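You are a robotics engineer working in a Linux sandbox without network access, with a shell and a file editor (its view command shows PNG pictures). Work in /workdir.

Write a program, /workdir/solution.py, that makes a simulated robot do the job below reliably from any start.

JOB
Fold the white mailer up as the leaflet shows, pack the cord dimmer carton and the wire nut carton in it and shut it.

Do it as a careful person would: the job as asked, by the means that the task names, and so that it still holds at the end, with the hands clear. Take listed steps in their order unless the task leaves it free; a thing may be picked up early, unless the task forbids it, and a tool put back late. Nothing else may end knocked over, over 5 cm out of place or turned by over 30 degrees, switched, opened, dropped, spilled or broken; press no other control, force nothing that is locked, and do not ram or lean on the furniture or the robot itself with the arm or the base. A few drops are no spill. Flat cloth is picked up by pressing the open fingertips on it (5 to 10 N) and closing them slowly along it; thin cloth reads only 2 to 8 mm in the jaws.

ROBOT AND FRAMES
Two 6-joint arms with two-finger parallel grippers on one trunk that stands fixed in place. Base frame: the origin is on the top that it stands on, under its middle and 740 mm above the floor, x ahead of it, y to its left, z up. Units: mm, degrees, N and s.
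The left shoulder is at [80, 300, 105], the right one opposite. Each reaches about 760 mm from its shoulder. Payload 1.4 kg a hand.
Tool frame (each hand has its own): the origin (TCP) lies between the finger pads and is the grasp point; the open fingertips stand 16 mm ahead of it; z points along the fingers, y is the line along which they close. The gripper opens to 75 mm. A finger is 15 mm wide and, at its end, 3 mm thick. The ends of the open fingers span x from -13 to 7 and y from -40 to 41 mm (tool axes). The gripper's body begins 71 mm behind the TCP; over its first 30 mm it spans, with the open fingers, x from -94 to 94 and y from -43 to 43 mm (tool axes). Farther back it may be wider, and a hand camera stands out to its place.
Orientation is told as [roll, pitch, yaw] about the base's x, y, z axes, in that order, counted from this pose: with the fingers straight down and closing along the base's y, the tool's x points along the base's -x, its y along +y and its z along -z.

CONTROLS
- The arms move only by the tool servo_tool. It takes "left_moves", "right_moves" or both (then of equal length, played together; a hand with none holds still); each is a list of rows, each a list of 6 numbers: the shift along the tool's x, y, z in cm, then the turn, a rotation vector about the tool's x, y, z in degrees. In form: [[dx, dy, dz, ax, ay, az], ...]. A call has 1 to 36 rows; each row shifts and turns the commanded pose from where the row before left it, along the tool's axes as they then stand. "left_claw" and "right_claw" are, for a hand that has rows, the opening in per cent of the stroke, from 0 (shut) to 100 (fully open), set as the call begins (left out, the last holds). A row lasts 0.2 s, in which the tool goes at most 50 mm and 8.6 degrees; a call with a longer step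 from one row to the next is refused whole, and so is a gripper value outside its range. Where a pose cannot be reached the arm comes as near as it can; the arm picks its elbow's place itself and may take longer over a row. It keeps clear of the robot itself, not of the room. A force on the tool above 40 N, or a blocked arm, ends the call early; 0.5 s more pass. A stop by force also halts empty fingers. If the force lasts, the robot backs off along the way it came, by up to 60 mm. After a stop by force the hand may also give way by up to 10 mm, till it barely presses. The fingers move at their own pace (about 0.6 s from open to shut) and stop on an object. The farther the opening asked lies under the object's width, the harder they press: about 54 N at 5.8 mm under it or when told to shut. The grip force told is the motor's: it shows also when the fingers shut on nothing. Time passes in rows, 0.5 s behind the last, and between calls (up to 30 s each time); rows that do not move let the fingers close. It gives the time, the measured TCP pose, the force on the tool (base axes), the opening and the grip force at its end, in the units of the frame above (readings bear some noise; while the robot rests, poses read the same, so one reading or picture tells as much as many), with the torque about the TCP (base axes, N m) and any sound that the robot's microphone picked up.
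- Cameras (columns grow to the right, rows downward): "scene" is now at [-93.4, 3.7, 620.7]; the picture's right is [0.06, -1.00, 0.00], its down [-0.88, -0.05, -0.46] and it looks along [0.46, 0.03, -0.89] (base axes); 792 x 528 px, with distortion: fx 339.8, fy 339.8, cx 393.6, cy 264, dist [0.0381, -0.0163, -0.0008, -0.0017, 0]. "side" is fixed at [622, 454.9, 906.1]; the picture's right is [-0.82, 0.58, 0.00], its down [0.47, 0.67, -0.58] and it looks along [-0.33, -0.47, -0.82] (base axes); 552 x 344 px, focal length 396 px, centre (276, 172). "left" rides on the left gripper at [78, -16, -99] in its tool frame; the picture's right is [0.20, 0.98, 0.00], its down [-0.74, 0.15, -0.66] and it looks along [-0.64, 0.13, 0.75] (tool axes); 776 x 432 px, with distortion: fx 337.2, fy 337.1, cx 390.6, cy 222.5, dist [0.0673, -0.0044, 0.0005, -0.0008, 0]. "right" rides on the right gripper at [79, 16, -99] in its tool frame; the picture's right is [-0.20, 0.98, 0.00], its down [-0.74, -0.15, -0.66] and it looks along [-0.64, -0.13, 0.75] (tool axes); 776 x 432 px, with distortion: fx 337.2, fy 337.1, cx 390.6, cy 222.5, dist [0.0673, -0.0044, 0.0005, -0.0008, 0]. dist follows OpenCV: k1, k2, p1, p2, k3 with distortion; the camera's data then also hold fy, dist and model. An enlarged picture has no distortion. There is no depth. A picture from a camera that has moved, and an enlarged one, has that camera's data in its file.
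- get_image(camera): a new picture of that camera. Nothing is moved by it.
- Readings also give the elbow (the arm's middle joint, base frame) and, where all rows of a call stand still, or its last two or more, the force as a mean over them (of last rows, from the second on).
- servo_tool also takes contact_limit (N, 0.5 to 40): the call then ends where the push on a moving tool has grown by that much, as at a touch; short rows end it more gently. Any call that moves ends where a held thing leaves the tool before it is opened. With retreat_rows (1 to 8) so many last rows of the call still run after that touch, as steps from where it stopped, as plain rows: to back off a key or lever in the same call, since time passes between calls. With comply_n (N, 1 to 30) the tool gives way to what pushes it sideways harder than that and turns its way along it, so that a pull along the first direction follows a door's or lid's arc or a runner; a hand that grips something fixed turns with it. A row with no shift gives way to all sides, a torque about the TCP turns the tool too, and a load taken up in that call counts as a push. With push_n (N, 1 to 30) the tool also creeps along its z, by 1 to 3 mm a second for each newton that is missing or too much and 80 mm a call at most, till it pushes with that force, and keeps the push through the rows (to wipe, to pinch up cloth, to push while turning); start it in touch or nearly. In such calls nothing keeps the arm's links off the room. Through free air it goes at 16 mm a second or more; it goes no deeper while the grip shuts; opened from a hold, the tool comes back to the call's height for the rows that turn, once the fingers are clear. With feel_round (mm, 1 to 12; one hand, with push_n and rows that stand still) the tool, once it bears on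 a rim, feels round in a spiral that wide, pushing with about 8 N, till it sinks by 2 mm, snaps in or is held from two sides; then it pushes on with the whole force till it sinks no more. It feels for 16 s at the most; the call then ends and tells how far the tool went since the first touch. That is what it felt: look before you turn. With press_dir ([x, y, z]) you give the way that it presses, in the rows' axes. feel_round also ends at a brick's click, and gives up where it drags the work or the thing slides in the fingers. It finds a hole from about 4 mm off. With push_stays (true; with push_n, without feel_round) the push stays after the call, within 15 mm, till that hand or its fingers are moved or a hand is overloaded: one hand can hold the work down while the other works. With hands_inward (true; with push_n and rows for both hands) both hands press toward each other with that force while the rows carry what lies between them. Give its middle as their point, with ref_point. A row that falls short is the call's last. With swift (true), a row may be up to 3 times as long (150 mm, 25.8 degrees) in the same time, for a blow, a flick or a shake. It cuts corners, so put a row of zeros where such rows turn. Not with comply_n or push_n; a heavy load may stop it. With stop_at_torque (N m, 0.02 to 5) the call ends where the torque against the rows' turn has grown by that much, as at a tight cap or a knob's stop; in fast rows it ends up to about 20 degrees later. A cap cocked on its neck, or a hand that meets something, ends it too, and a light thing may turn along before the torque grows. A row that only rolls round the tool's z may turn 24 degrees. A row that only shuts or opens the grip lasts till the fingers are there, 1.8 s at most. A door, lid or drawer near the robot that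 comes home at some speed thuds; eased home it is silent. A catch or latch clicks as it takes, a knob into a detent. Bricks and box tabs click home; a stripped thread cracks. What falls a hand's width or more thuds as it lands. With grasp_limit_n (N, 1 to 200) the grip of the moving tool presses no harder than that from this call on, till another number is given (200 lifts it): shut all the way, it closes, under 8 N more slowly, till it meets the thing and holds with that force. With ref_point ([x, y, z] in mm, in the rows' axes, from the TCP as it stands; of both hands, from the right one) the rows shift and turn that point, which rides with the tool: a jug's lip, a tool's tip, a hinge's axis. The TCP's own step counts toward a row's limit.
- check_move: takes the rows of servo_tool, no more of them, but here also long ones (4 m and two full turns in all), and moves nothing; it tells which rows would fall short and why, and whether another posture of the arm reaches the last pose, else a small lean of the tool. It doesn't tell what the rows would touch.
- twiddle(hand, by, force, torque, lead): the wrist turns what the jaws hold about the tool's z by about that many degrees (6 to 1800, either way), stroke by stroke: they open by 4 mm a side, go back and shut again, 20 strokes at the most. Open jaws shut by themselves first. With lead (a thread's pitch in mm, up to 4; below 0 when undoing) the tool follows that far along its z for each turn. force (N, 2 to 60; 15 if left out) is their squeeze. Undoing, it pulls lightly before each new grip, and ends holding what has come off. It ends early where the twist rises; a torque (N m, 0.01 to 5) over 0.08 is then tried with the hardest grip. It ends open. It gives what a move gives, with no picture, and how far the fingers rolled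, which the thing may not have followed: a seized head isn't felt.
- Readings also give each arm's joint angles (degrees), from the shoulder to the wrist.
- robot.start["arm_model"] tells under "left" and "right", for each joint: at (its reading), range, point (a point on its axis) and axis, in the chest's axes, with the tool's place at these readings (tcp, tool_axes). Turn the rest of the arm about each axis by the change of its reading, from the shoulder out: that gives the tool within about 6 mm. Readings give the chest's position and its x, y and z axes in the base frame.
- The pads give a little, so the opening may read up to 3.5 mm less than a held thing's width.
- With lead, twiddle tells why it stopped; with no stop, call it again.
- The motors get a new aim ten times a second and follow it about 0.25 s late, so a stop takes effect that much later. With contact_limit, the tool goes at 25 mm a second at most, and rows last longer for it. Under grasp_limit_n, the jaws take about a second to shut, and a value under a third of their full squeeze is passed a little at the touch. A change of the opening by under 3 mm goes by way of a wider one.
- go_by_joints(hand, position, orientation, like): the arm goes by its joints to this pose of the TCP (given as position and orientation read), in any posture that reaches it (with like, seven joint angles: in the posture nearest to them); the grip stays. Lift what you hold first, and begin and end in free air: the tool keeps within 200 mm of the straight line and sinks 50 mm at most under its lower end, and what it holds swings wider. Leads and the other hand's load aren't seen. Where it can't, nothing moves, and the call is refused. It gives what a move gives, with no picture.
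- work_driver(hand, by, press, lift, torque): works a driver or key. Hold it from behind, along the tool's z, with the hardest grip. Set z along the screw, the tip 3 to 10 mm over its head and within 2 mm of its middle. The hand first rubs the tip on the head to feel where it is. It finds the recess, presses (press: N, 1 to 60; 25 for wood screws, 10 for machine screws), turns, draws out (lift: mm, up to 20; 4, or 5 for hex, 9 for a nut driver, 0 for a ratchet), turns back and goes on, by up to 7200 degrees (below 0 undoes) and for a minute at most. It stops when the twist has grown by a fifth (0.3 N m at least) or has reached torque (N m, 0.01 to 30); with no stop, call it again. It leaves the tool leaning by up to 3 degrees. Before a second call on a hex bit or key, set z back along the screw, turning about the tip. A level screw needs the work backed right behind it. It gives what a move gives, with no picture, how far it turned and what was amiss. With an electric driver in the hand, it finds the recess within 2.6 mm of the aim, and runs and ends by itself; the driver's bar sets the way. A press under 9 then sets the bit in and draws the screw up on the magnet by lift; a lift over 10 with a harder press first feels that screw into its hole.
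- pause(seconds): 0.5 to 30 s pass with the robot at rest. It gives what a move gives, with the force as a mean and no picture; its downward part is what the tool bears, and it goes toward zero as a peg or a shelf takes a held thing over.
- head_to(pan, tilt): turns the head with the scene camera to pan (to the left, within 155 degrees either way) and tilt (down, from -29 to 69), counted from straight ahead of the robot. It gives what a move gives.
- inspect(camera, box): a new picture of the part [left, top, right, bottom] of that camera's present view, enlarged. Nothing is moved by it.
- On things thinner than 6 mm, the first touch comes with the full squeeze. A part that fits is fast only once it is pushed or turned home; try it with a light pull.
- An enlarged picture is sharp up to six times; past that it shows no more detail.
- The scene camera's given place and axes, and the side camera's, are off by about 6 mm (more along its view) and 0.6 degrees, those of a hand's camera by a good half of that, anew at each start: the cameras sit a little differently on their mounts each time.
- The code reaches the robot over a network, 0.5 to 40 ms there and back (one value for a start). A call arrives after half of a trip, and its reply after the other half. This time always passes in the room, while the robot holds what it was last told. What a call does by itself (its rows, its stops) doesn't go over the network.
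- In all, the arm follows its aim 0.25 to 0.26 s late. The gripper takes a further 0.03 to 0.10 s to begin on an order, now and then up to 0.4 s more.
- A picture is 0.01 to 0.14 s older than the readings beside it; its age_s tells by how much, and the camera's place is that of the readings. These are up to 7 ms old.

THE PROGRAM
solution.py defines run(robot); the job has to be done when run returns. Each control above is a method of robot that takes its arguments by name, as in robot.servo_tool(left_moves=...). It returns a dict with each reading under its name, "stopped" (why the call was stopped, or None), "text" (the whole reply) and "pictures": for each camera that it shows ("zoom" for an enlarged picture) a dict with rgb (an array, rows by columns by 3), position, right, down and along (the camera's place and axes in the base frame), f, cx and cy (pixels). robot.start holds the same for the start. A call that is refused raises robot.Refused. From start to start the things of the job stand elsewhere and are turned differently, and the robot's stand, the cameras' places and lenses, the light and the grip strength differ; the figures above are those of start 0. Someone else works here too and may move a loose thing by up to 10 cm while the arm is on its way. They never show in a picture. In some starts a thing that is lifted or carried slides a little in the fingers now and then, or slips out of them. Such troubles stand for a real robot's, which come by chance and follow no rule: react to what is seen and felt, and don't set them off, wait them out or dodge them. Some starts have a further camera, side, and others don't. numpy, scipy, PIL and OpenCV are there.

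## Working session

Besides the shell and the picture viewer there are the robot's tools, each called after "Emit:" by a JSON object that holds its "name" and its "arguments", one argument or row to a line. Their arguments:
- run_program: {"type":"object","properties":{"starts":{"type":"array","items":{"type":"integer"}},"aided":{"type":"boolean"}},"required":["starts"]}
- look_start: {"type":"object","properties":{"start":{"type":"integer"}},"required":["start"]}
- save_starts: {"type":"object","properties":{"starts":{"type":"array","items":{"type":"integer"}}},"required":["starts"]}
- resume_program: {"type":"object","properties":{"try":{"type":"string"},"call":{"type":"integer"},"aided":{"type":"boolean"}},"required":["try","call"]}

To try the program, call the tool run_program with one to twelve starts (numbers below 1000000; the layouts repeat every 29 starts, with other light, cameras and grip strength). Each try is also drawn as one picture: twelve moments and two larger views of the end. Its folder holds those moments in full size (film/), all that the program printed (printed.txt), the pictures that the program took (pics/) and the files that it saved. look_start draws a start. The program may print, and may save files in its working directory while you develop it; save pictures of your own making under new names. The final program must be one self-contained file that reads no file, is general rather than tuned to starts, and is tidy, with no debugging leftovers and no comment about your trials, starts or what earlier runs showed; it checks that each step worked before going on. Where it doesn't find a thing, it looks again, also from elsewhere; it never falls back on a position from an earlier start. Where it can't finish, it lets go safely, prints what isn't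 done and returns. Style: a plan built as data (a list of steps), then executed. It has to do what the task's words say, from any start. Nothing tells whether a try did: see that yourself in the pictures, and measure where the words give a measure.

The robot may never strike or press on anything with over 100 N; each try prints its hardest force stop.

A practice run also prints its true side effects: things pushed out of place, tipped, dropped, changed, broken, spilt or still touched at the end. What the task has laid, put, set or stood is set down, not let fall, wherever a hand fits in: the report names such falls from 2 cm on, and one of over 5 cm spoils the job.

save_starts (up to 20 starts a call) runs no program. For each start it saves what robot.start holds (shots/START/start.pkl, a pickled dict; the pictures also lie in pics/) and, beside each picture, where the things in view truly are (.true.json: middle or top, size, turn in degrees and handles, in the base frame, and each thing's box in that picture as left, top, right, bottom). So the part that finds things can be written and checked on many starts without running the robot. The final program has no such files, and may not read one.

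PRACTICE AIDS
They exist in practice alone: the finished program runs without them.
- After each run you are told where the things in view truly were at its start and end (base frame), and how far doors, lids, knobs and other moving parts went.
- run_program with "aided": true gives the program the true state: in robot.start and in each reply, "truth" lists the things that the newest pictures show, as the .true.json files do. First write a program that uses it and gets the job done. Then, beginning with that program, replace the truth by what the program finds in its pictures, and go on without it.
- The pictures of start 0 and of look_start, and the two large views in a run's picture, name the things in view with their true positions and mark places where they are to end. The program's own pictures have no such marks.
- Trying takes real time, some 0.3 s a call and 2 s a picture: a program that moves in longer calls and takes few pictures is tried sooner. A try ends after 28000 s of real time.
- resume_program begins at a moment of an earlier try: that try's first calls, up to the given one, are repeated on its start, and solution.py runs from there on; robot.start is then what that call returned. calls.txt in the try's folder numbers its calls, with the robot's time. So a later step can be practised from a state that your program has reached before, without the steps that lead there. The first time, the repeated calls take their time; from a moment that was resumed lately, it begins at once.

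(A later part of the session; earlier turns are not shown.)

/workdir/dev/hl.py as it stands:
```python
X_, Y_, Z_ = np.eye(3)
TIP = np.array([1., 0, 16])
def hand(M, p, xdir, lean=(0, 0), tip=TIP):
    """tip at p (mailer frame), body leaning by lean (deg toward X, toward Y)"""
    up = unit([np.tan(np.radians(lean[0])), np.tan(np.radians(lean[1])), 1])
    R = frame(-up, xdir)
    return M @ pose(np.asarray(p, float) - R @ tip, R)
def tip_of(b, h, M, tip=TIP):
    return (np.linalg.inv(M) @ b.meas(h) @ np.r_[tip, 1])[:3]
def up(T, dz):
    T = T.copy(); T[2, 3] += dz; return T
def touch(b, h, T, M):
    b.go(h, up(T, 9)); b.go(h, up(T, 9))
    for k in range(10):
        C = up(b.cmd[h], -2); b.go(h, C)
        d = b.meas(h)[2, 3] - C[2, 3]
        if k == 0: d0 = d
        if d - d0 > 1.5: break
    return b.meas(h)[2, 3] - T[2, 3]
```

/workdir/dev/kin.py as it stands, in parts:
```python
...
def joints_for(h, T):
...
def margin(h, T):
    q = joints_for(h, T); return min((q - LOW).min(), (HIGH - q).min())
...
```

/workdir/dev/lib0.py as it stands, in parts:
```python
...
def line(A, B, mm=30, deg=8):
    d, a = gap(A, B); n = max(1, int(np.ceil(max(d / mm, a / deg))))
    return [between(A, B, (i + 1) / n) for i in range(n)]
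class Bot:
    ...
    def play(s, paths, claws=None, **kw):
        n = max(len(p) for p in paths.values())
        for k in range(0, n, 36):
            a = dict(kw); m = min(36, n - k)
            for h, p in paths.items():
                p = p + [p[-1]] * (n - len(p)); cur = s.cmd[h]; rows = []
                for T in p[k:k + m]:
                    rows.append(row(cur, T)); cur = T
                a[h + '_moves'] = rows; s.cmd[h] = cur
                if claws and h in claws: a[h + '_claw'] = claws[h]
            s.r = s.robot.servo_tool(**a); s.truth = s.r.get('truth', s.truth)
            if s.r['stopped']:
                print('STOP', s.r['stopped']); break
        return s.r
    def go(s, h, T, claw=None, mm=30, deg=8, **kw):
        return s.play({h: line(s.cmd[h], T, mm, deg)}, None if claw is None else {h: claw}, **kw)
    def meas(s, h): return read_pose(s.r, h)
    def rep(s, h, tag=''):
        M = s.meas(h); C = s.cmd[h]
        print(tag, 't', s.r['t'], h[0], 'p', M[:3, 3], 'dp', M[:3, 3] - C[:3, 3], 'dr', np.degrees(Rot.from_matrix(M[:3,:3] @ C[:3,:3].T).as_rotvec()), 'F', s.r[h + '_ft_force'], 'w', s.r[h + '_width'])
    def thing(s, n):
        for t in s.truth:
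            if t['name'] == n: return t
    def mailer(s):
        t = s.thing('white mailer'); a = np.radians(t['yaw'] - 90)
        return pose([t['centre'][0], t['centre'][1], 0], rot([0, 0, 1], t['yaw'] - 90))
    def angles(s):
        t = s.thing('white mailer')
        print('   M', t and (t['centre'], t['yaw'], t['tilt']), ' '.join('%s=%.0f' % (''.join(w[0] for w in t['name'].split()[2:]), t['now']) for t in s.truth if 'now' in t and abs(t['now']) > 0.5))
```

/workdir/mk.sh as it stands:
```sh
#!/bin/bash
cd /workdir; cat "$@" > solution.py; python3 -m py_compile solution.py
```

Emit:
{"name": "run_program", "arguments": {
  "starts": [0],
  "aided": true
}}

```text
start 0: the program ran to its end; ended at 49 s after 42 calls; force stops 0; side effects: pm box left side is still touched; picture: runs/010_start0/film.png
truly, at the start (base frame, mm): white mailer middle [172.0, 8.0, 2.0], turned 101.0 degrees; cord dimmer carton middle [195.0, 359.0, 9.0], turned -64.0 degrees; white mailer inside top [168.0, 7.0, 3.0], turned 101.0 degrees; wire nut carton middle [300.0, -334.0, 9.0], turned -130.0 degrees; white mailer left inner wall middle [209.0, -177.0, 2.0], turned to -0.0 degrees (shut 90.0, open 0.0); white mailer right front ear middle [232.0, 129.0, 2.0], turned to -0.0 degrees (shut 90.0, open 0.0); white mailer left wall top middle [202.0, -144.0, 2.0], turned to -0.0 degrees (shut 90.0, open 0.0); white mailer left front ear middle [273.0, -82.0, 2.0], turned to -0.0 degrees (shut 90.0, open 0.0); white mailer left outer wall middle [195.0, -110.0, 2.0], turned to -0.0 degrees (shut 90.0, open 0.0); white mailer right inner wall middle [136.0, 193.0, 2.0], turned to -0.0 degrees (shut 90.0, open 0.0); white mailer right wall top middle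 [142.0, 160.0, 2.0], turned to -0.0 degrees (shut 90.0, open 0.0); white mailer right outer wall middle [149.0, 126.0, 2.0], turned to -0.0 degrees (shut 90.0, open 0.0); white mailer front wall middle [253.0, 24.0, 2.0], turned to 0.0 degrees (shut 90.0, open 0.0); white mailer left back ear middle [113.0, -113.0, 2.0], turned to 0.0 degrees (shut 90.0, open 0.0); white mailer right back ear middle [71.0, 98.0, 2.0], turned to 0.0 degrees (shut 90.0, open 0.0); white mailer left lid wing middle [30.0, -122.0, 2.0], turned to 0.0 degrees (shut 90.0, open 0.0)
truly, at the end (base frame, mm): white mailer middle [172.0, 8.0, 2.0], turned 101.0 degrees; cord dimmer carton middle [195.0, 359.0, 9.0], turned -64.0 degrees; white mailer inside top [168.0, 7.0, 3.0], turned 101.0 degrees; wire nut carton middle [300.0, -334.0, 9.0], turned -130.0 degrees; white mailer left outer wall middle [195.0, -109.0, 2.0], turned to -0.0 degrees (shut 90.0, open 0.0); white mailer left wall top middle [202.0, -144.0, 2.0], turned to 0.4 degrees (shut 90.0, open 0.0); white mailer left inner wall middle [209.0, -177.0, 2.0], turned to -0.0 degrees (shut 90.0, open 0.0); white mailer left back ear middle [113.0, -113.0, 2.0], turned to 0.5 degrees (shut 90.0, open 0.0); white mailer left front ear middle [273.0, -81.0, 2.0], turned to 0.4 degrees (shut 90.0, open 0.0); white mailer front wall middle [253.0, 24.0, 2.0], turned to 1.3 degrees (shut 90.0, open 0.0); white mailer right front ear middle [231.0, 130.0, 2.0], turned to -0.0 degrees (shut 90.0, open 0.0); white mailer right outer wall middle [149.0, 126.0, 2.0], turned to -0.0 degrees (shut 90.0, open 0.0); white mailer back wall middle [91.0, -8.0, 2.0], turned to 0.0 degrees (shut 90.0, open 0.0); white mailer right wall top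 middle [142.0, 160.0, 2.0], turned to -0.0 degrees (shut 90.0, open 0.0); white mailer left lid wing middle [30.0, -122.0, 2.0], turned to 0.4 degrees (shut 90.0, open 0.0); white mailer right inner wall middle [136.0, 193.0, 2.0], turned to -0.0 degrees (shut 90.0, open 0.0)
truly, parts that move: white mailer left inner wall turns from 90 (shut) to 0 (open) degrees: -0 at the start, -0 to -0 on the way, -0 at the end; white mailer right front ear turns from 90 (shut) to 0 (open) degrees: -0 at the start, -0 to -0 on the way, -0 at the end; white mailer left wall top turns from 90 (shut) to 0 (open) degrees: -0 at the start, -0 to 0.4 on the way, 0.4 at the end; white mailer left front ear turns from 90 (shut) to 0 (open) degrees: -0 at the start, -0 to 0.4 on the way, 0.4 at the end; white mailer left outer wall turns from 90 (shut) to 0 (open) degrees: -0 at the start, -0 to 0.4 on the way, -0 at the end; white mailer right inner wall turns from 90 (shut) to 0 (open) degrees: -0 at the start, -0 to -0 on the way, -0 at the end; white mailer right wall top turns from 90 (shut) to 0 (open) degrees: -0 at the start, -0 to -0 on the way, -0 at the end; white mailer right outer wall turns from 90 (shut) to 0 (open) degrees: -0 at the start, -0 to -0 on the way, -0 at the end
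[ 0.9  0.2 -0.3] [ 51.9  -9.6 137.6  38.6  75.  -47.4] [ 46.   21.  103.4  59.8  74.8 -32.9]
 t 9.6 r p [ 193.6 -109.7   21.2] dp [-1.2 -0.4  3.5] dr [-0.2  0.3 -0.2] F [-0.6, -2.2, 17.5] w 0.0
dz -0.6496500930666294
push 122 1.5 tip [122.   50.3   2.1] F [-1.0, 0.9, -0.3]   M ([172.0, 8.0, 2.0], 101.0, 0) 
push 119 0.9 tip [120.   50.2   0.9] F [0.5, -0.2, 1.5]   M ([172.0, 8.0, 2.0], 101.0, 0) 
push 116 1.1 tip [117.8  50.2   1. ] F [1.8, -0.3, 1.3]   M ([172.0, 8.0, 2.0], 101.0, 0) 
push 113 1.2 tip [115.4  50.6   1.1] F [1.4, 0.0, 1.1]   M ([172.0, 8.0, 2.0], 101.0, 0) 
push 110 1.3 tip [112.5  50.2   1.5] F [1.8, -0.7, 0.2]   M ([172.0, 8.0, 2.0], 101.0, 0) 
push 107 1.1 tip [112.1  49.8   0.8] F [2.1, 0.1, 0.4]   M ([172.0, 8.0, 2.0], 101.0, 0) 
push 104 1.3 tip [111.8  49.8   0.8] F [3.0, 0.9, -0.6]   M ([172.0, 8.0, 2.0], 101.0, 0) 
3 tip [111.9  50.4   2.8] F [1.5, -0.4, -0.2]   M ([172.0, 8.0, 2.0], 101.0, 0) fw=1
6 tip [107.4  50.7   6.5] F [0.5, 0.5, -0.4]   M ([172.0, 8.0, 2.0], 101.0, 0) fw=1
10 tip [105.7  51.5  10. ] F [1.0, 0.1, -0.1]   M ([172.0, 8.0, 2.0], 101.0, 0) fw=1
20 tip [102.6  50.6  19.7] F [0.6, 0.7, -0.3]   M ([172.0, 8.0, 2.0], 101.0, 0) fw=1
30 tip [99.  51.4 28.1] F [0.0, 0.4, -0.8]   M ([172.0, 8.0, 2.0], 101.0, 0) fw=1
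45 tip [89.7 51.5 39.3] F [-0.3, -1.3, -1.5]   M ([172.0, 8.0, 2.0], 101.0, 0) fw=1
fold 45 tip [87.5 51.4 37.7] F [0.4, -0.5, -0.4]   M ([172.0, 8.0, 2.0], 101.0, 0) fw=1
rel tip [102.5  51.2   9.3] F [0.5, -0.3, 0.6]   M ([172.0, 8.0, 2.0], 101.0, 0) fw=1
later tip [102.4  51.5   9.2] F [-0.5, 0.1, -0.3]   M ([172.0, 8.0, 2.0], 101.0, 0) fw=1
fold 90 tip [52.9 51.  51.7] F [1.1, -0.1, 1.3]   M ([172.0, 8.0, 2.0], 101.0, 0) fw=1
rel tip [95.9 50.1 29. ] F [-0.1, -0.2, -0.2]   M ([172.0, 8.0, 2.0], 101.0, 0) fw=1
later tip [95.9 50.2 29. ] F [0.4, 0.1, 0.7]   M ([172.0, 8.0, 2.0], 101.0, 0) fw=1
fold 120 tip [50.4 50.7 51.7] F [2.2, 1.0, -0.4]   M ([172.0, 8.0, 2.0], 101.0, 0) fw=1
rel tip [97.  49.8 51.9] F [-0.2, 1.2, 0.5]   M ([172.0, 8.0, 2.0], 101.0, 0) fw=1
later tip [97.1 49.8 51.9] F [-0.9, 1.0, 0.0]   M ([172.0, 8.0, 2.0], 101.0, 0) fw=1
```

```bash
cd /workdir; sed -i "s/'%s=%.0f'/'%s=%.1f'/" dev/lib0.py; cat > dev/e4.py <<'EOF'
def run(robot):
    b = Bot(robot); M = b.mailer()
    robot.head_to(pan=0, tilt=60)
    H = hand(M, [0, -115, 3], -Y_, (0, -20))
    tip = np.array([3, 37.5, 16])
    L = hand(M, [122, 50, 0], Y_, (15, 0), tip)
    b.play({'right': line(b.cmd['right'], up(H, 60)), 'left': line(b.cmd['left'], up(L, 60))}, {'left': 100, 'right': 0})
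    dz = touch(b, 'right', H, M); b.go('right', up(H, dz - 4)); b.rep('right')
    dz = touch(b, 'left', L, M); print('dz', dz)
    def st(tag):
        print(tag, 'tip', tip_of(b, 'left', M, tip) - [0,0,dz], 'F', b.r['left_ft_force'], end=''); b.angles()
    P = lambda x, z, l=15: hand(M, [x, 50, z + dz], Y_, (l, 0), tip)
    z = 1.5
    for x in (122, 118, 114, 110, 105, 100, 95, 90):
        b.go('left', P(x, z)); st('push %d %.1f' % (x, z))
        z += 0.7 * (1.0 - (tip_of(b, 'left', M, tip)[2] - dz))
    for k in range(1, 9):
        b.go('left', P(90, z + 1.5 * k)); st('lift %d' % k)
    robot.get_image(camera='left')
    def arc(a, r=50): return P(51.5 + r * np.cos(np.radians(a)), 1.5 + r * np.sin(np.radians(a)))
    if b.thing('white mailer front wall')['now'] < 4: return
    for a in (20, 30, 45):
        b.go('left', arc(a, 45), mm=5); st(a)
    robot.get_image(camera='left')
    last = 45
    for a in (45, 90):
        b.play({'left': [arc(k, 45) for k in np.linspace(last, a, 8)]}); st('fold %d' % a)
        b.play({'left': [arc(k, 52) for k in np.linspace(a, max(8, a - 60), 8)]}); st('rel')
        b.r = robot.pause(seconds=3); b.truth = b.r['truth']; st('later')
        last = max(8, a - 60)
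EOF
./mk.sh dev/lib0.py dev/kin.py dev/hl.py dev/e4.py
```

```text
(no output)
```

Emit:
{"name": "run_program", "arguments": {
  "starts": [0],
  "aided": true
}}

```text
start 0: the program ran to its end; ended at 28 s after 35 calls; force stops 0; side effects: pm box left side is still touched; picture: runs/011_start0/film.png
truly, at the start (base frame, mm): white mailer middle [172.0, 8.0, 2.0], turned 101.0 degrees; cord dimmer carton middle [195.0, 359.0, 9.0], turned -64.0 degrees; white mailer inside top [168.0, 7.0, 3.0], turned 101.0 degrees; wire nut carton middle [300.0, -334.0, 9.0], turned -130.0 degrees; white mailer left inner wall middle [209.0, -177.0, 2.0], turned to -0.0 degrees (shut 90.0, open 0.0); white mailer right front ear middle [232.0, 129.0, 2.0], turned to -0.0 degrees (shut 90.0, open 0.0); white mailer left wall top middle [202.0, -144.0, 2.0], turned to -0.0 degrees (shut 90.0, open 0.0); white mailer left front ear middle [273.0, -82.0, 2.0], turned to -0.0 degrees (shut 90.0, open 0.0); white mailer left outer wall middle [195.0, -110.0, 2.0], turned to -0.0 degrees (shut 90.0, open 0.0); white mailer right inner wall middle [136.0, 193.0, 2.0], turned to -0.0 degrees (shut 90.0, open 0.0); white mailer right wall top middle [142.0, 160.0, 2.0], turned to -0.0 degrees (shut 90.0, open 0.0); white mailer right outer wall middle [149.0, 126.0, 2.0], turned to -0.0 degrees (shut 90.0, open 0.0); white mailer front wall middle [253.0, 24.0, 2.0], turned to 0.0 degrees (shut 90.0, open 0.0); white mailer left back ear middle [113.0, -113.0, 2.0], turned to 0.0 degrees (shut 90.0, open 0.0); white mailer right back ear middle [71.0, 98.0, 2.0], turned to 0.0 degrees (shut 90.0, open 0.0); white mailer left lid wing middle [30.0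, -122.0, 2.0], turned to 0.0 degrees (shut 90.0, open 0.0)
truly, at the end (base frame, mm): white mailer middle [168.0, 8.0, 2.0], turned 103.0 degrees; cord dimmer carton middle [195.0, 359.0, 9.0], turned -64.0 degrees; white mailer inside top [164.0, 7.0, 3.0], turned 103.0 degrees; wire nut carton middle [300.0, -334.0, 9.0], turned -130.0 degrees; white mailer left outer wall middle [195.0, -109.0, 1.0], turned to 0.1 degrees (shut 90.0, open 0.0); white mailer left wall top middle [202.0, -143.0, 2.0], turned to 0.4 degrees (shut 90.0, open 0.0); white mailer front wall middle [249.0, 26.0, 2.0], turned to 0.4 degrees (shut 90.0, open 0.0); white mailer left inner wall middle [210.0, -176.0, 2.0], turned to -0.0 degrees (shut 90.0, open 0.0); white mailer right front ear middle [224.0, 131.0, 2.0], turned to 0.0 degrees (shut 90.0, open 0.0); white mailer left back ear middle [112.0, -115.0, 2.0], turned to 0.5 degrees (shut 90.0, open 0.0); white mailer left front ear middle [271.0, -79.0, 2.0], turned to 0.3 degrees (shut 90.0, open 0.0); white mailer right outer wall middle [142.0, 125.0, 2.0], turned to 0.0 degrees (shut 90.0, open 0.0); white mailer right wall top middle [135.0, 159.0, 2.0], turned to -0.0 degrees (shut 90.0, open 0.0); white mailer back wall middle [87.0, -10.0, 2.0], turned to 0.1 degrees (shut 90.0, open 0.0); white mailer right inner wall middle [127.0, 192.0, 2.0], turned to -0.0 degrees (shut 90.0, open 0.0); white mailer right back ear middle [65.0, 95.0, 2.0], turned to 0.0 degrees (shut 90.0, open 0.0)
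truly, parts that move: white mailer left inner wall turns from 90 (shut) to 0 (open) degrees: -0 at the start, -0 to -0 on the way, -0 at the end; white mailer right front ear turns from 90 (shut) to 0 (open) degrees: -0 at the start, -0 to -0 on the way, 0 at the end; white mailer left wall top turns from 90 (shut) to 0 (open) degrees: -0 at the start, -0 to 0.4 on the way, 0.4 at the end; white mailer left front ear turns from 90 (shut) to 0 (open) degrees: -0 at the start, -0 to 0.3 on the way, 0.3 at the end; white mailer left outer wall turns from 90 (shut) to 0 (open) degrees: -0 at the start, -0 to 0.5 on the way, 0.1 at the end; white mailer right inner wall turns from 90 (shut) to 0 (open) degrees: -0 at the start, -0 to -0 on the way, -0 at the end; white mailer right wall top turns from 90 (shut) to 0 (open) degrees: -0 at the start, -0 to -0 on the way, -0 at the end; white mailer right outer wall turns from 90 (shut) to 0 (open) degrees: -0 at the start, -0 to -0 on the way, 0 at the end
 t 9.5 r p [ 193.8 -109.8   21.2] dp [-1.  -0.5  3.6] dr [-0.   0.1 -0.1] F [-0.4, -2.1, 17.4] w 0.0
dz -0.9605274119696325
push 122 1.5 tip [122.8  50.5   1.3] F [-0.6, 0.7, 0.3]   M ([172.0, 8.0, 2.0], 101.0, 0) 
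push 118 1.3 tip [120.   49.5   1.3] F [0.0, -1.0, 0.3]   M ([172.0, 8.0, 2.0], 101.0, 0) 
push 114 1.1 tip [119.   49.7   1.1] F [2.2, -0.3, 2.1]   M ([172.0, 8.0, 2.0], 101.0, 0) 
push 110 1.0 tip [115.7  49.1   1.1] F [2.3, 0.5, 0.2]   M ([172.0, 8.0, 2.0], 101.0, 0) 
push 105 0.9 tip [111.8  48.9   1.2] F [2.1, 0.9, 0.2]   M ([172.0, 8.0, 2.0], 101.0, 0) 
push 100 0.8 tip [111.3  48.9   0.9] F [3.5, -0.4, 1.4]   M ([172.0, 8.0, 2.0], 101.0, 0) 
push 95 0.8 tip [110.4  49.2   0.7] F [5.6, 1.3, 1.9]   M ([172.0, 8.0, 2.0], 101.0, 0) 
push 90 1.1 tip [108.   50.9   1. ] F [5.5, 1.9, 0.2]   M ([170.0, 8.0, 2.0], 102.0, 0) 
lift 1 tip [107.2  51.5   2.3] F [5.2, 1.9, -1.2]   M ([169.0, 8.0, 2.0], 102.0, 0) fw=0.7
lift 2 tip [107.1  51.5   3.7] F [3.8, 1.9, -1.5]   M ([169.0, 8.0, 2.0], 102.0, 0) fw=2.1
lift 3 tip [106.4  51.7   5.9] F [5.4, 2.8, -1.7]   M ([169.0, 8.0, 2.0], 102.0, 0) fw=3.5
lift 4 tip [106.   52.1   6.8] F [4.6, 2.6, -1.3]   M ([169.0, 8.0, 2.0], 102.0, 0) fw=4.2
lift 5 tip [105.8  52.    8.1] F [4.6, 2.8, -2.0]   M ([168.0, 8.0, 2.0], 103.0, 0) fw=5.6
lift 6 tip [96.3 50.   9.9] F [0.9, 0.0, -0.4]   M ([168.0, 8.0, 2.0], 103.0, 0) 
lift 7 tip [92.7 51.2 11.8] F [0.1, 1.1, -1.5]   M ([168.0, 8.0, 2.0], 103.0, 0) 
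lift 8 tip [92.7 51.2 12.6] F [0.1, 0.6, -1.2]   M ([168.0, 8.0, 2.0], 103.0, 0)
```

```bash
cd /workdir
cat > dev/e5.py <<'EOF'
def run(robot):
    b = Bot(robot); M = b.mailer()
    robot.head_to(pan=0, tilt=60)
    H = hand(M, [-30, -30, 3], -Y_, (0, -25))
    b.play({'right': line(b.cmd['right'], up(H, 60))}, {'right': 0})
    dz = touch(b, 'right', H, M); H = up(H, dz - 0.5); b.go('right', H); b.rep('right')
    H[0, 3] += 55
    b.go('right', H, mm=5); b.rep('right'); b.angles()
    b.go('right', up(b.meas('right'), 30)); b.angles()
    M = b.mailer()
    H = hand(M, [0, -115, 3], -Y_, (0, -20))
    b.go('right', up(H, 30))
    dz = touch(b, 'right', H, M); b.go('right', up(H, dz - 4)); b.rep('right')
    P = lambda x, z, l=40: hand(M, [x, 30, z], Y_, (l, 0))
    print(joints_for('left', P(135, -12)))
    b.go('left', P(135, 60), claw=0); b.go('left', P(135, -12))
    def st(tag):
        print(tag, 'tip', tip_of(b, 'left', M), 'F', b.r['left_ft_force'], end=''); b.angles()
    b.go('left', P(108, -12), mm=5); st('under')
    def arc(a, r=50): return P(51.5 + r * np.cos(np.radians(a)), 1.5 + r * np.sin(np.radians(a)), 40 - a * 0.7)
    for a in (-8, -4, 0, 5, 10):
        b.go('left', arc(a, 52), mm=5); st(a)
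    last = 10
    for a in (20, 45, 90, 120, 150):
        b.play({'left': [arc(k) for k in np.linspace(last, a, 10)]}); st('fold %d' % a)
        if a == 90: robot.get_image(camera='side')
        last = max(-8, a - 75)
        b.play({'left': [arc(k) for k in np.linspace(a, last, 10)]}); st('rel')
        b.r = robot.pause(seconds=3); b.truth = b.r['truth']; st('later')
EOF
./mk.sh dev/lib0.py dev/kin.py dev/hl.py dev/e5.py
```

```text
(no output)
```

Emit:
{"name": "run_program", "arguments": {
  "starts": [1],
  "aided": true
}}

```text
start 1: the program ran to its end; ended at 71 s after 42 calls; force stops 0; side effects: pm box left side is still touched; picture: runs/012_start1/film.png
truly, at the start (base frame, mm): white mailer middle [296.0, 7.0, 2.0], turned 95.0 degrees; cord dimmer carton middle [250.0, 429.0, 9.0], turned 46.0 degrees; white mailer inside top [292.0, 7.0, 3.0], turned 95.0 degrees; wire nut carton middle [250.0, -322.0, 9.0], turned -56.0 degrees; white mailer left inner wall middle [314.0, -181.0, 2.0], turned to -0.0 degrees (shut 90.0, open 0.0); white mailer left wall top middle [311.0, -147.0, 2.0], turned to -0.0 degrees (shut 90.0, open 0.0); yellow t-shirt middle [50.0, 578.0, 35.0], its own corners (two of the hem, then the upper outer ends) [[77.0, 536.0, 1.0], [40.0, 576.0, 1.0], [77.0, 691.0, 1.0], [86.0, 608.0, 1.0]], the middle of its top edge [71.0, 610.0, 58.0], 16% lying open; white mailer left front ear middle [388.0, -92.0, 2.0], turned to -0.0 degrees (shut 90.0, open 0.0); white mailer left outer wall middle [308.0, -112.0, 2.0], turned to -0.0 degrees (shut 90.0, open 0.0); white mailer left back ear middle [225.0, -108.0, 2.0], turned to 0.0 degrees (shut 90.0, open 0.0); white mailer right inner wall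 middle [278.0, 195.0, 2.0], turned to -0.0 degrees (shut 90.0, open 0.0); white mailer front wall middle [378.0, 15.0, 2.0], turned to 0.0 degrees (shut 90.0, open 0.0); white mailer left lid wing middle [142.0, -108.0, 2.0], turned to 0.0 degrees (shut 90.0, open 0.0); white mailer right wall top middle [281.0, 161.0, 2.0], turned to -0.0 degrees (shut 90.0, open 0.0); white mailer back wall middle [213.0, -1.0, 2.0], turned to -0.0 degrees (shut 90.0, open 0.0); white mailer right outer wall middle [285.0, 127.0, 2.0], turned to -0.0 degrees (shut 90.0, open 0.0)
truly, at the end (base frame, mm): white mailer middle [322.0, 11.0, 2.0], turned 98.0 degrees; cord dimmer carton middle [250.0, 429.0, 9.0], turned 46.0 degrees; white mailer inside top [318.0, 11.0, 3.0], turned 98.0 degrees; wire nut carton middle [250.0, -322.0, 9.0], turned -56.0 degrees; white mailer left outer wall middle [339.0, -108.0, 2.0], turned to -0.0 degrees (shut 90.0, open 0.0); white mailer left wall top middle [344.0, -142.0, 2.0], turned to 0.4 degrees (shut 90.0, open 0.0); white mailer left inner wall middle [349.0, -176.0, 2.0], turned to 0.0 degrees (shut 90.0, open 0.0); white mailer left front ear middle [418.0, -84.0, 2.0], turned to 0.0 degrees (shut 90.0, open 0.0); white mailer left back ear middle [257.0, -107.0, 2.0], turned to 1.4 degrees (shut 90.0, open 0.0); white mailer right inner wall middle [295.0, 198.0, 2.0], turned to -0.0 degrees (shut 90.0, open 0.0); white mailer right wall top middle [300.0, 165.0, 2.0], turned to -0.0 degrees (shut 90.0, open 0.0); white mailer front wall middle [404.0, 23.0, 2.0], turned to 0.0 degrees (shut 90.0, open 0.0); white mailer back wall middle [240.0, -1.0, 2.0], turned to -0.0 degrees (shut 90.0, open 0.0); white mailer right outer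 wall middle [305.0, 130.0, 2.0], turned to 0.2 degrees (shut 90.0, open 0.0); white mailer left lid wing middle [174.0, -111.0, 2.0], turned to 0.2 degrees (shut 90.0, open 0.0); white mailer right front ear middle [388.0, 129.0, 2.0], turned to 0.0 degrees (shut 90.0, open 0.0)
truly, parts that move: white mailer left inner wall turns from 90 (shut) to 0 (open) degrees: -0 at the start, -0 to -0 on the way, 0 at the end; white mailer left wall top turns from 90 (shut) to 0 (open) degrees: -0 at the start, -0 to 0.4 on the way, 0.4 at the end; white mailer left front ear turns from 90 (shut) to 0 (open) degrees: -0 at the start, -0 to -0 on the way, 0 at the end; white mailer left outer wall turns from 90 (shut) to 0 (open) degrees: -0 at the start, -0 to -0 on the way, -0 at the end; white mailer left back ear turns from 90 (shut) to 0 (open) degrees: 0 at the start, 0 to 1.4 on the way, 1.4 at the end; white mailer right inner wall turns from 90 (shut) to 0 (open) degrees: -0 at the start, -0 to -0 on the way, -0 at the end; white mailer front wall turns from 90 (shut) to 0 (open) degrees: 0 at the start, 0 to 0.1 on the way, 0 at the end; white mailer left lid wing turns from 90 (shut) to 0 (open) degrees: 0 at the start, 0 to 0.2 on the way, 0.2 at the end
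 t 8.7 r p [268.7 -31.4  25.7] dp [-0.5 -0.1  1.7] dr [-0.1  0.3 -0.5] F [-1.6, -1.0, 4.2] w 0.0
 t 11.6 r p [320.5 -31.3  25.1] dp [-3.7  0.   1.1] dr [ 0.4  1.3 -0.2] F [-0.6, -0.5, 2.1] w 0.0
   M ([322.0, 11.0, 2.0], 98.0, 0) 
   M ([322.0, 11.0, 2.0], 98.0, 0) 
 t 18.7 r p [ 338.2 -108.1   22.9] dp [-0.4 -0.7  4.1] dr [ 0.2  0.1 -0.4] F [0.5, -0.4, 7.4] w 0.0
[  27.6   82.1 -100.   118.5   68.   -61.2]
under tip [ 47.1 296.6  12.8] F [0.4, 0.6, -0.7]   M ([322.0, 11.0, 2.0], 98.0, 0) 
-8 tip [ 41.9 291.3  17.4] F [-0.7, -0.5, -0.4]   M ([322.0, 11.0, 2.0], 98.0, 0) 
-4 tip [ 41.4 289.4  19.9] F [-0.2, -1.0, -0.5]   M ([322.0, 11.0, 2.0], 98.0, 0) 
0 tip [ 40.9 288.   23.8] F [1.4, -0.1, 0.4]   M ([322.0, 11.0, 2.0], 98.0, 0) 
5 tip [ 39.8 285.7  27.8] F [0.9, -0.1, 0.9]   M ([322.0, 11.0, 2.0], 98.0, 0) 
10 tip [ 38.8 283.5  31.5] F [2.0, -0.4, -1.0]   M ([322.0, 11.0, 2.0], 98.0, 0) 
fold 20 tip [ 34.6 279.2  37.6] F [1.3, -0.1, 0.2]   M ([322.0, 11.0, 2.0], 98.0, 0) 
rel tip [ 40.7 289.6  17.1] F [-1.5, -0.4, 0.4]   M ([322.0, 11.0, 2.0], 98.0, 0) 
later tip [ 41.  289.7  16.9] F [-1.1, -0.1, 0.4]   M ([322.0, 11.0, 2.0], 98.0, 0) 
fold 45 tip [ 23.2 264.3  49.7] F [1.3, -1.0, 0.0]   M ([322.0, 11.0, 2.0], 98.0, 0) 
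rel tip [ 41.9 289.5  17.4] F [-1.8, 0.3, -0.5]   M ([322.0, 11.0, 2.0], 98.0, 0) 
later tip [ 42.3 289.8  17.3] F [-0.6, -0.3, 0.4]   M ([322.0, 11.0, 2.0], 98.0, 0) 
fold 90 tip [ -2.8 236.5  49.2] F [-0.6, 1.6, -1.0]   M ([322.0, 11.0, 2.0], 98.0, 0) 
rel tip [ 38.1 280.6  33.9] F [-1.4, 0.1, -0.2]   M ([322.0, 11.0, 2.0], 98.0, 0) 
later tip [ 38.3 280.7  34. ] F [-0.5, 0.5, -0.1]   M ([322.0, 11.0, 2.0], 98.0, 0) 
fold 120 tip [-19.2 222.7  32.3] F [-0.2, 1.6, 0.4]   M ([322.0, 11.0, 2.0], 98.0, 0) 
rel tip [ 23.6 265.   49.7] F [0.6, -0.5, 0.1]   M ([322.0, 11.0, 2.0], 98.0, 0) 
later tip [ 23.2 265.1  49.8] F [0.0, -0.4, 0.0]   M ([322.0, 11.0, 2.0], 98.0, 0) 
STOP stopped in row 10 (left hand): the arm was blocked (forearm on something outside); the commanded pose is now the measured one
fold 150 tip [-19.  221.   32.6] F [-0.5, -1.6, -0.2]   M ([322.0, 11.0, 2.0], 98.0, 0) lbe=1.4 rbe=1.1
rel tip [ 21.1 258.2  59. ] F [0.8, 0.4, -0.3]   M ([322.0, 11.0, 2.0], 98.0, 0) lbe=1.4
later tip [ 21.1 258.3  59.1] F [-0.2, 0.6, -0.3]   M ([322.0, 11.0, 2.0], 98.0, 0) lbe=1.4
```

```bash
cd /workdir
python3 - <<'EOF'
s=open('dev/lib0.py').read()
s=s.replace("        n = max(len(p) for p in paths.values())\n","        n = max(len(p) for p in paths.values())\n        for h, p in paths.items():\n            for T in p: assert margin(h, T) > 0, (h, T[:3, 3], joints_for(h, T))\n")
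open('dev/lib0.py','w').write(s)
EOF
cat > dev/e6.py <<'EOF'
def run(robot):
    b = Bot(robot); M = b.mailer()
    robot.head_to(pan=0, tilt=60)
    tip = np.array([1, -37.5, 16])
    L = hand(M, [45, 40, 3], Y_, (2.3, 0), tip)
    b.play({'left': line(b.cmd['left'], up(L, 60))}, {'left': 100})
    dz = touch(b, 'left', L, M); print('dz', dz)
    def st(tag):
        w = b.r['left_width']
        print(tag, 'in', tip_of(b, 'left', M, [1, -w/2, 16]) - [0,0,dz], 'out', tip_of(b, 'left', M, [1, w/2, 16]) - [0,0,dz], 'F', b.r['left_ft_force'], w, b.r['left_grasp_force'], end=''); b.angles()
    P = lambda a, w, d: hand(M, [45, 40, 3 + dz - d], Y_, (-a, 0), np.array([1, -w/2, 16]))
    b.go('left', P(-2.3, 75, 6)); st('press')
    for w in (71, 67):
        b.play({'left': [P(-2.3, w, 6)] * 2}, {'left': w / .75}, grasp_limit_n=10); st('close')
    robot.get_image(camera='left')
    for a in (2, 6, 12, 20, 30, 45):
        b.go('left', P(a, 68, 6), deg=2, claw=65/.75); st(a)
    robot.get_image(camera='left')
    b.go('left', P(45, 75, 6), claw=100); st('open')
    b.go('left', P(45, 75, -30), claw=100); st('up')
    b.r = robot.pause(seconds=5); b.truth = b.r['truth']; st('later')
EOF
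./mk.sh dev/lib0.py dev/kin.py dev/hl.py dev/e6.py
```

```text
(no output)
```

Emit:
{"name": "run_program", "arguments": {
  "starts": [0],
  "aided": true
}}

```text
start 0: the program ran to its end; ended at 28 s after 23 calls; force stops 0; side effects: none; picture: runs/013_start0/film.png
truly, at the start (base frame, mm): white mailer middle [172.0, 8.0, 2.0], turned 101.0 degrees; cord dimmer carton middle [195.0, 359.0, 9.0], turned -64.0 degrees; white mailer inside top [168.0, 7.0, 3.0], turned 101.0 degrees; wire nut carton middle [300.0, -334.0, 9.0], turned -130.0 degrees; white mailer left inner wall middle [209.0, -177.0, 2.0], turned to -0.0 degrees (shut 90.0, open 0.0); white mailer right front ear middle [232.0, 129.0, 2.0], turned to -0.0 degrees (shut 90.0, open 0.0); white mailer left wall top middle [202.0, -144.0, 2.0], turned to -0.0 degrees (shut 90.0, open 0.0); white mailer left front ear middle [273.0, -82.0, 2.0], turned to -0.0 degrees (shut 90.0, open 0.0); white mailer left outer wall middle [195.0, -110.0, 2.0], turned to -0.0 degrees (shut 90.0, open 0.0); white mailer right inner wall middle [136.0, 193.0, 2.0], turned to -0.0 degrees (shut 90.0, open 0.0); white mailer right wall top middle [142.0, 160.0, 2.0], turned to -0.0 degrees (shut 90.0, open 0.0); white mailer right outer wall middle [149.0, 126.0, 2.0], turned to -0.0 degrees (shut 90.0, open 0.0); white mailer front wall middle [253.0, 24.0, 2.0], turned to 0.0 degrees (shut 90.0, open 0.0); white mailer left back ear middle [113.0, -113.0, 2.0], turned to 0.0 degrees (shut 90.0, open 0.0); white mailer right back ear middle [71.0, 98.0, 2.0], turned to 0.0 degrees (shut 90.0, open 0.0); white mailer left lid wing middle [30.0, -122.0, 2.0], turned to 0.0 degrees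 (shut 90.0, open 0.0)
truly, at the end (base frame, mm): white mailer middle [173.0, 8.0, 2.0], turned 101.0 degrees; cord dimmer carton middle [195.0, 359.0, 9.0], turned -64.0 degrees; white mailer inside top [169.0, 8.0, 3.0], turned 101.0 degrees; wire nut carton middle [300.0, -334.0, 9.0], turned -130.0 degrees; white mailer front wall middle [254.0, 24.0, 2.0], turned to 0.2 degrees (shut 90.0, open 0.0); white mailer right front ear middle [232.0, 130.0, 2.0], turned to 0.0 degrees (shut 90.0, open 0.0); white mailer right outer wall middle [150.0, 126.0, 2.0], turned to 0.1 degrees (shut 90.0, open 0.0); white mailer right wall top middle [143.0, 160.0, 2.0], turned to -0.0 degrees (shut 90.0, open 0.0); white mailer back wall middle [91.0, -8.0, 2.0], turned to -0.0 degrees (shut 90.0, open 0.0); white mailer left front ear middle [274.0, -81.0, 2.0], turned to 0.0 degrees (shut 90.0, open 0.0); white mailer right back ear middle [72.0, 98.0, 2.0], turned to 0.0 degrees (shut 90.0, open 0.0); white mailer right inner wall middle [137.0, 194.0, 2.0], turned to -0.0 degrees (shut 90.0, open 0.0); white mailer left outer wall middle [196.0, -109.0, 2.0], turned to 0.2 degrees (shut 90.0, open 0.0); white mailer left wall top middle [203.0, -144.0, 2.0], turned to -0.0 degrees (shut 90.0, open 0.0); white mailer left back ear middle [114.0, -113.0, 2.0], turned to -0.0 degrees (shut 90.0, open 0.0); white mailer lid middle [12.0, -23.0, 2.0], turned to 0.0 degrees (shut 90.0, open 0.0)
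truly, parts that move: white mailer left inner wall turns from 90 (shut) to 0 (open) degrees: -0 at the start, -0 to -0 on the way, -0 at the end; white mailer right front ear turns from 90 (shut) to 0 (open) degrees: -0 at the start, -0 to -0 on the way, 0 at the end; white mailer left wall top turns from 90 (shut) to 0 (open) degrees: -0 at the start, -0 to -0 on the way, -0 at the end; white mailer left front ear turns from 90 (shut) to 0 (open) degrees: -0 at the start, -0 to -0 on the way, 0 at the end; white mailer left outer wall turns from 90 (shut) to 0 (open) degrees: -0 at the start, -0 to 0.2 on the way, 0.2 at the end; white mailer right inner wall turns from 90 (shut) to 0 (open) degrees: -0 at the start, -0 to -0 on the way, -0 at the end; white mailer right wall top turns from 90 (shut) to 0 (open) degrees: -0 at the start, -0 to -0 on the way, -0 at the end; white mailer right outer wall turns from 90 (shut) to 0 (open) degrees: -0 at the start, -0 to 0.1 on the way, 0.1 at the end
dz 1.3178318981398505
press in [44.9 40.4  2.2] out [119.6  40.7  -0.8] F [2.2, -0.3, 14.8] 74.8 0.0   M ([172.0, 8.0, 2.0], 101.0, 0) 
close in [44.6 40.5  2.3] out [116.3  40.6  -0.9] F [3.2, -0.1, 15.2] 71.7 0.1   M ([173.0, 8.0, 2.0], 101.0, 0) 
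close in [45.3 40.4  2.2] out [113.1  40.4  -0.4] F [2.2, -1.1, 13.0] 67.8 0.0   M ([173.0, 8.0, 2.0], 101.0, 0) 
2 in [46.  40.6  1.9] out [110.1  40.5   3.3] F [1.1, -0.6, 13.2] 64.1 0.0   M ([173.0, 8.0, 2.0], 101.0, 0) 
6 in [46.  40.9  1.8] out [109.8  40.6   8.1] F [1.6, -1.4, 12.1] 64.1 0.1   M ([173.0, 8.0, 2.0], 101.0, 0) 
12 in [46.8 41.2  2. ] out [109.5  40.6  15.3] F [-1.0, 0.4, 9.2] 64.1 0.0   M ([173.0, 8.0, 2.0], 101.0, 0) 
20 in [47.6 41.8  1.6] out [107.8  41.3  23.7] F [-1.1, -1.0, 8.5] 64.1 0.1   M ([173.0, 8.0, 2.0], 101.0, 0) 
30 in [47.4 42.3  1.8] out [103.1  41.4  34.2] F [-1.6, -0.8, 4.2] 64.4 0.1   M ([173.0, 8.0, 2.0], 101.0, 0) 
45 in [48.1 42.6  1.9] out [92.8 41.6 47.8] F [-1.4, 1.1, 3.0] 64.1 0.1   M ([173.0, 8.0, 2.0], 101.0, 0) 
open in [48.9 43.1  1.9] out [100.2  41.5  56.3] F [-1.2, 1.2, 3.4] 74.8 0.0   M ([173.0, 8.0, 2.0], 101.0, 0) 
up in [45.9 40.7 35.3] out [98.3 40.5 88.9] F [0.6, -2.3, 0.0] 75.0 0.0   M ([173.0, 8.0, 2.0], 101.0, 0) 
later in [46.3 40.9 35.2] out [98.8 40.8 88.8] F [-0.9, -0.2, -0.6] 75.0 0.0   M ([173.0, 8.0, 2.0], 101.0, 0)
```

```bash
cd /workdir; python3 - <<'EOF'
s=open('dev/e6.py').read()
s=s.replace("for w in (71, 67):","for w in (71, 67, 63, 59):").replace("b.go('left', P(a, 68, 6), deg=2, claw=65/.75)","b.go('left', P(a, w, 6 + a / 10), deg=2)").replace("    robot.get_image(camera='left')\n    for a","    robot.get_image(camera='left'); w = b.r['left_width']\n    for a")
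open('dev/e6.py','w').write(s)
EOF
./mk.sh dev/lib0.py dev/kin.py dev/hl.py dev/e6.py
```

```text
(no output)
```

Emit:
{"name": "run_program", "arguments": {
  "starts": [0],
  "aided": true
}}

```text
start 0: the program ran to its end; ended at 31 s after 25 calls; force stops 0; side effects: none; picture: runs/014_start0/film.png
truly, at the start (base frame, mm): white mailer middle [172.0, 8.0, 2.0], turned 101.0 degrees; cord dimmer carton middle [195.0, 359.0, 9.0], turned -64.0 degrees; white mailer inside top [168.0, 7.0, 3.0], turned 101.0 degrees; wire nut carton middle [300.0, -334.0, 9.0], turned -130.0 degrees; white mailer left inner wall middle [209.0, -177.0, 2.0], turned to -0.0 degrees (shut 90.0, open 0.0); white mailer right front ear middle [232.0, 129.0, 2.0], turned to -0.0 degrees (shut 90.0, open 0.0); white mailer left wall top middle [202.0, -144.0, 2.0], turned to -0.0 degrees (shut 90.0, open 0.0); white mailer left front ear middle [273.0, -82.0, 2.0], turned to -0.0 degrees (shut 90.0, open 0.0); white mailer left outer wall middle [195.0, -110.0, 2.0], turned to -0.0 degrees (shut 90.0, open 0.0); white mailer right inner wall middle [136.0, 193.0, 2.0], turned to -0.0 degrees (shut 90.0, open 0.0); white mailer right wall top middle [142.0, 160.0, 2.0], turned to -0.0 degrees (shut 90.0, open 0.0); white mailer right outer wall middle [149.0, 126.0, 2.0], turned to -0.0 degrees (shut 90.0, open 0.0); white mailer front wall middle [253.0, 24.0, 2.0], turned to 0.0 degrees (shut 90.0, open 0.0); white mailer left back ear middle [113.0, -113.0, 2.0], turned to 0.0 degrees (shut 90.0, open 0.0); white mailer right back ear middle [71.0, 98.0, 2.0], turned to 0.0 degrees (shut 90.0, open 0.0); white mailer left lid wing middle [30.0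, -122.0, 2.0], turned to 0.0 degrees (shut 90.0, open 0.0)
truly, at the end (base frame, mm): white mailer middle [174.0, 9.0, 2.0], turned 101.0 degrees; cord dimmer carton middle [195.0, 359.0, 9.0], turned -64.0 degrees; white mailer inside top [170.0, 8.0, 3.0], turned 101.0 degrees; wire nut carton middle [300.0, -334.0, 9.0], turned -130.0 degrees; white mailer front wall middle [255.0, 24.0, 2.0], turned to 0.2 degrees (shut 90.0, open 0.0); white mailer right front ear middle [234.0, 130.0, 2.0], turned to 0.2 degrees (shut 90.0, open 0.0); white mailer right outer wall middle [151.0, 127.0, 2.0], turned to 0.1 degrees (shut 90.0, open 0.0); white mailer right wall top middle [145.0, 161.0, 2.0], turned to -0.0 degrees (shut 90.0, open 0.0); white mailer back wall middle [92.0, -7.0, 2.0], turned to -0.0 degrees (shut 90.0, open 0.0); white mailer left front ear middle [275.0, -81.0, 2.0], turned to 0.0 degrees (shut 90.0, open 0.0); white mailer right back ear middle [74.0, 99.0, 2.0], turned to 0.0 degrees (shut 90.0, open 0.0); white mailer left outer wall middle [197.0, -109.0, 2.0], turned to 0.1 degrees (shut 90.0, open 0.0); white mailer right inner wall middle [138.0, 194.0, 2.0], turned to -0.0 degrees (shut 90.0, open 0.0); white mailer left wall top middle [203.0, -143.0, 2.0], turned to -0.0 degrees (shut 90.0, open 0.0); white mailer left back ear middle [114.0, -112.0, 2.0], turned to 0.0 degrees (shut 90.0, open 0.0); white mailer lid middle [13.0, -22.0, 2.0], turned to 0.0 degrees (shut 90.0, open 0.0)
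truly, parts that move: white mailer left inner wall turns from 90 (shut) to 0 (open) degrees: -0 at the start, -0 to -0 on the way, -0 at the end; white mailer right front ear turns from 90 (shut) to 0 (open) degrees: -0 at the start, -0 to 0.2 on the way, 0.2 at the end; white mailer left wall top turns from 90 (shut) to 0 (open) degrees: -0 at the start, -0 to -0 on the way, -0 at the end; white mailer left front ear turns from 90 (shut) to 0 (open) degrees: -0 at the start, -0 to -0 on the way, 0 at the end; white mailer left outer wall turns from 90 (shut) to 0 (open) degrees: -0 at the start, -0 to 0.2 on the way, 0.1 at the end; white mailer right inner wall turns from 90 (shut) to 0 (open) degrees: -0 at the start, -0 to -0 on the way, -0 at the end; white mailer right wall top turns from 90 (shut) to 0 (open) degrees: -0 at the start, -0 to -0 on the way, -0 at the end; white mailer right outer wall turns from 90 (shut) to 0 (open) degrees: -0 at the start, -0 to 0.1 on the way, 0.1 at the end
dz 1.217831898139849
press in [45.1 40.8  2.3] out [119.8  41.2  -0.5] F [1.7, -3.3, 15.9] 74.8 0.0   M ([172.0, 8.0, 2.0], 101.0, 0) 
close in [44.8 40.5  2.1] out [116.4  40.7  -0.9] F [2.3, 0.6, 14.2] 71.7 0.0   M ([173.0, 8.0, 2.0], 101.0, 0) 
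close in [45.1 40.7  2.1] out [112.9  40.5  -0.7] F [3.4, -1.0, 12.9] 67.8 0.1   M ([173.0, 8.0, 2.0], 101.0, 0) 
close in [45.7 40.7  2.2] out [109.7  40.5  -0.2] F [1.9, -2.8, 14.0] 64.1 0.1   M ([173.0, 8.0, 2.0], 101.0, 0) 
close in [45.4 40.6  2.2] out [105.3  40.4  -0.1] F [2.3, -0.8, 13.3] 59.9 0.1   M ([173.0, 8.0, 2.0], 101.0, 0) 
2 in [46.1 41.1  2.1] out [105.5  40.9   3.9] F [1.2, -0.3, 11.9] 59.4 0.0   M ([173.0, 8.0, 2.0], 101.0, 0) 
6 in [46.5 41.3  1.6] out [105.5  40.9   7.8] F [0.0, -1.8, 11.8] 59.4 0.0   M ([173.0, 8.0, 2.0], 101.0, 0) 
12 in [47.3 41.7  1.5] out [105.3  41.4  14.2] F [-0.3, -1.8, 13.8] 59.4 0.1   M ([173.0, 8.0, 2.0], 101.0, 0) 
20 in [47.8 42.5  1.2] out [103.3  41.9  22.5] F [-1.1, -1.0, 11.3] 59.4 0.2   M ([173.0, 8.0, 2.0], 101.0, 0) 
30 in [48.4 42.9  1. ] out [99.3 41.7 31.6] F [-2.9, -1.1, 12.5] 59.4 0.1   M ([173.0, 8.0, 2.0], 101.0, 0) 
45 in [50.2 43.5  1.3] out [91.1 41.8 44.3] F [-0.6, -0.8, 6.6] 59.4 0.0   M ([174.0, 9.0, 2.0], 101.0, 0) 
open in [50.2 43.6  2.3] out [101.6  42.1  56.9] F [-1.0, -0.5, 1.2] 75.0 0.0   M ([174.0, 9.0, 2.0], 101.0, 0) 
up in [47.4 39.8 33.4] out [99.8 39.7 87. ] F [0.8, -0.2, -0.9] 75.0 0.0   M ([174.0, 9.0, 2.0], 101.0, 0) 
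later in [47.3 39.3 33.5] out [99.7 39.3 87.1] F [0.1, 0.1, -0.2] 75.0 0.0   M ([174.0, 9.0, 2.0], 101.0, 0)
```

```bash
cd /workdir; python3 - <<'EOF'
import cv2,glob,numpy as np
f=sorted(glob.glob('runs/014_start0/pics/*_left.png'))[1]
a=cv2.imread(f); print(f)
cv2.imwrite('pics/t.png',cv2.resize(a[100:300,250:560],None,fx=3,fy=3,interpolation=cv2.INTER_CUBIC))
EOF
```

```text
runs/014_start0/pics/017_left.png
```

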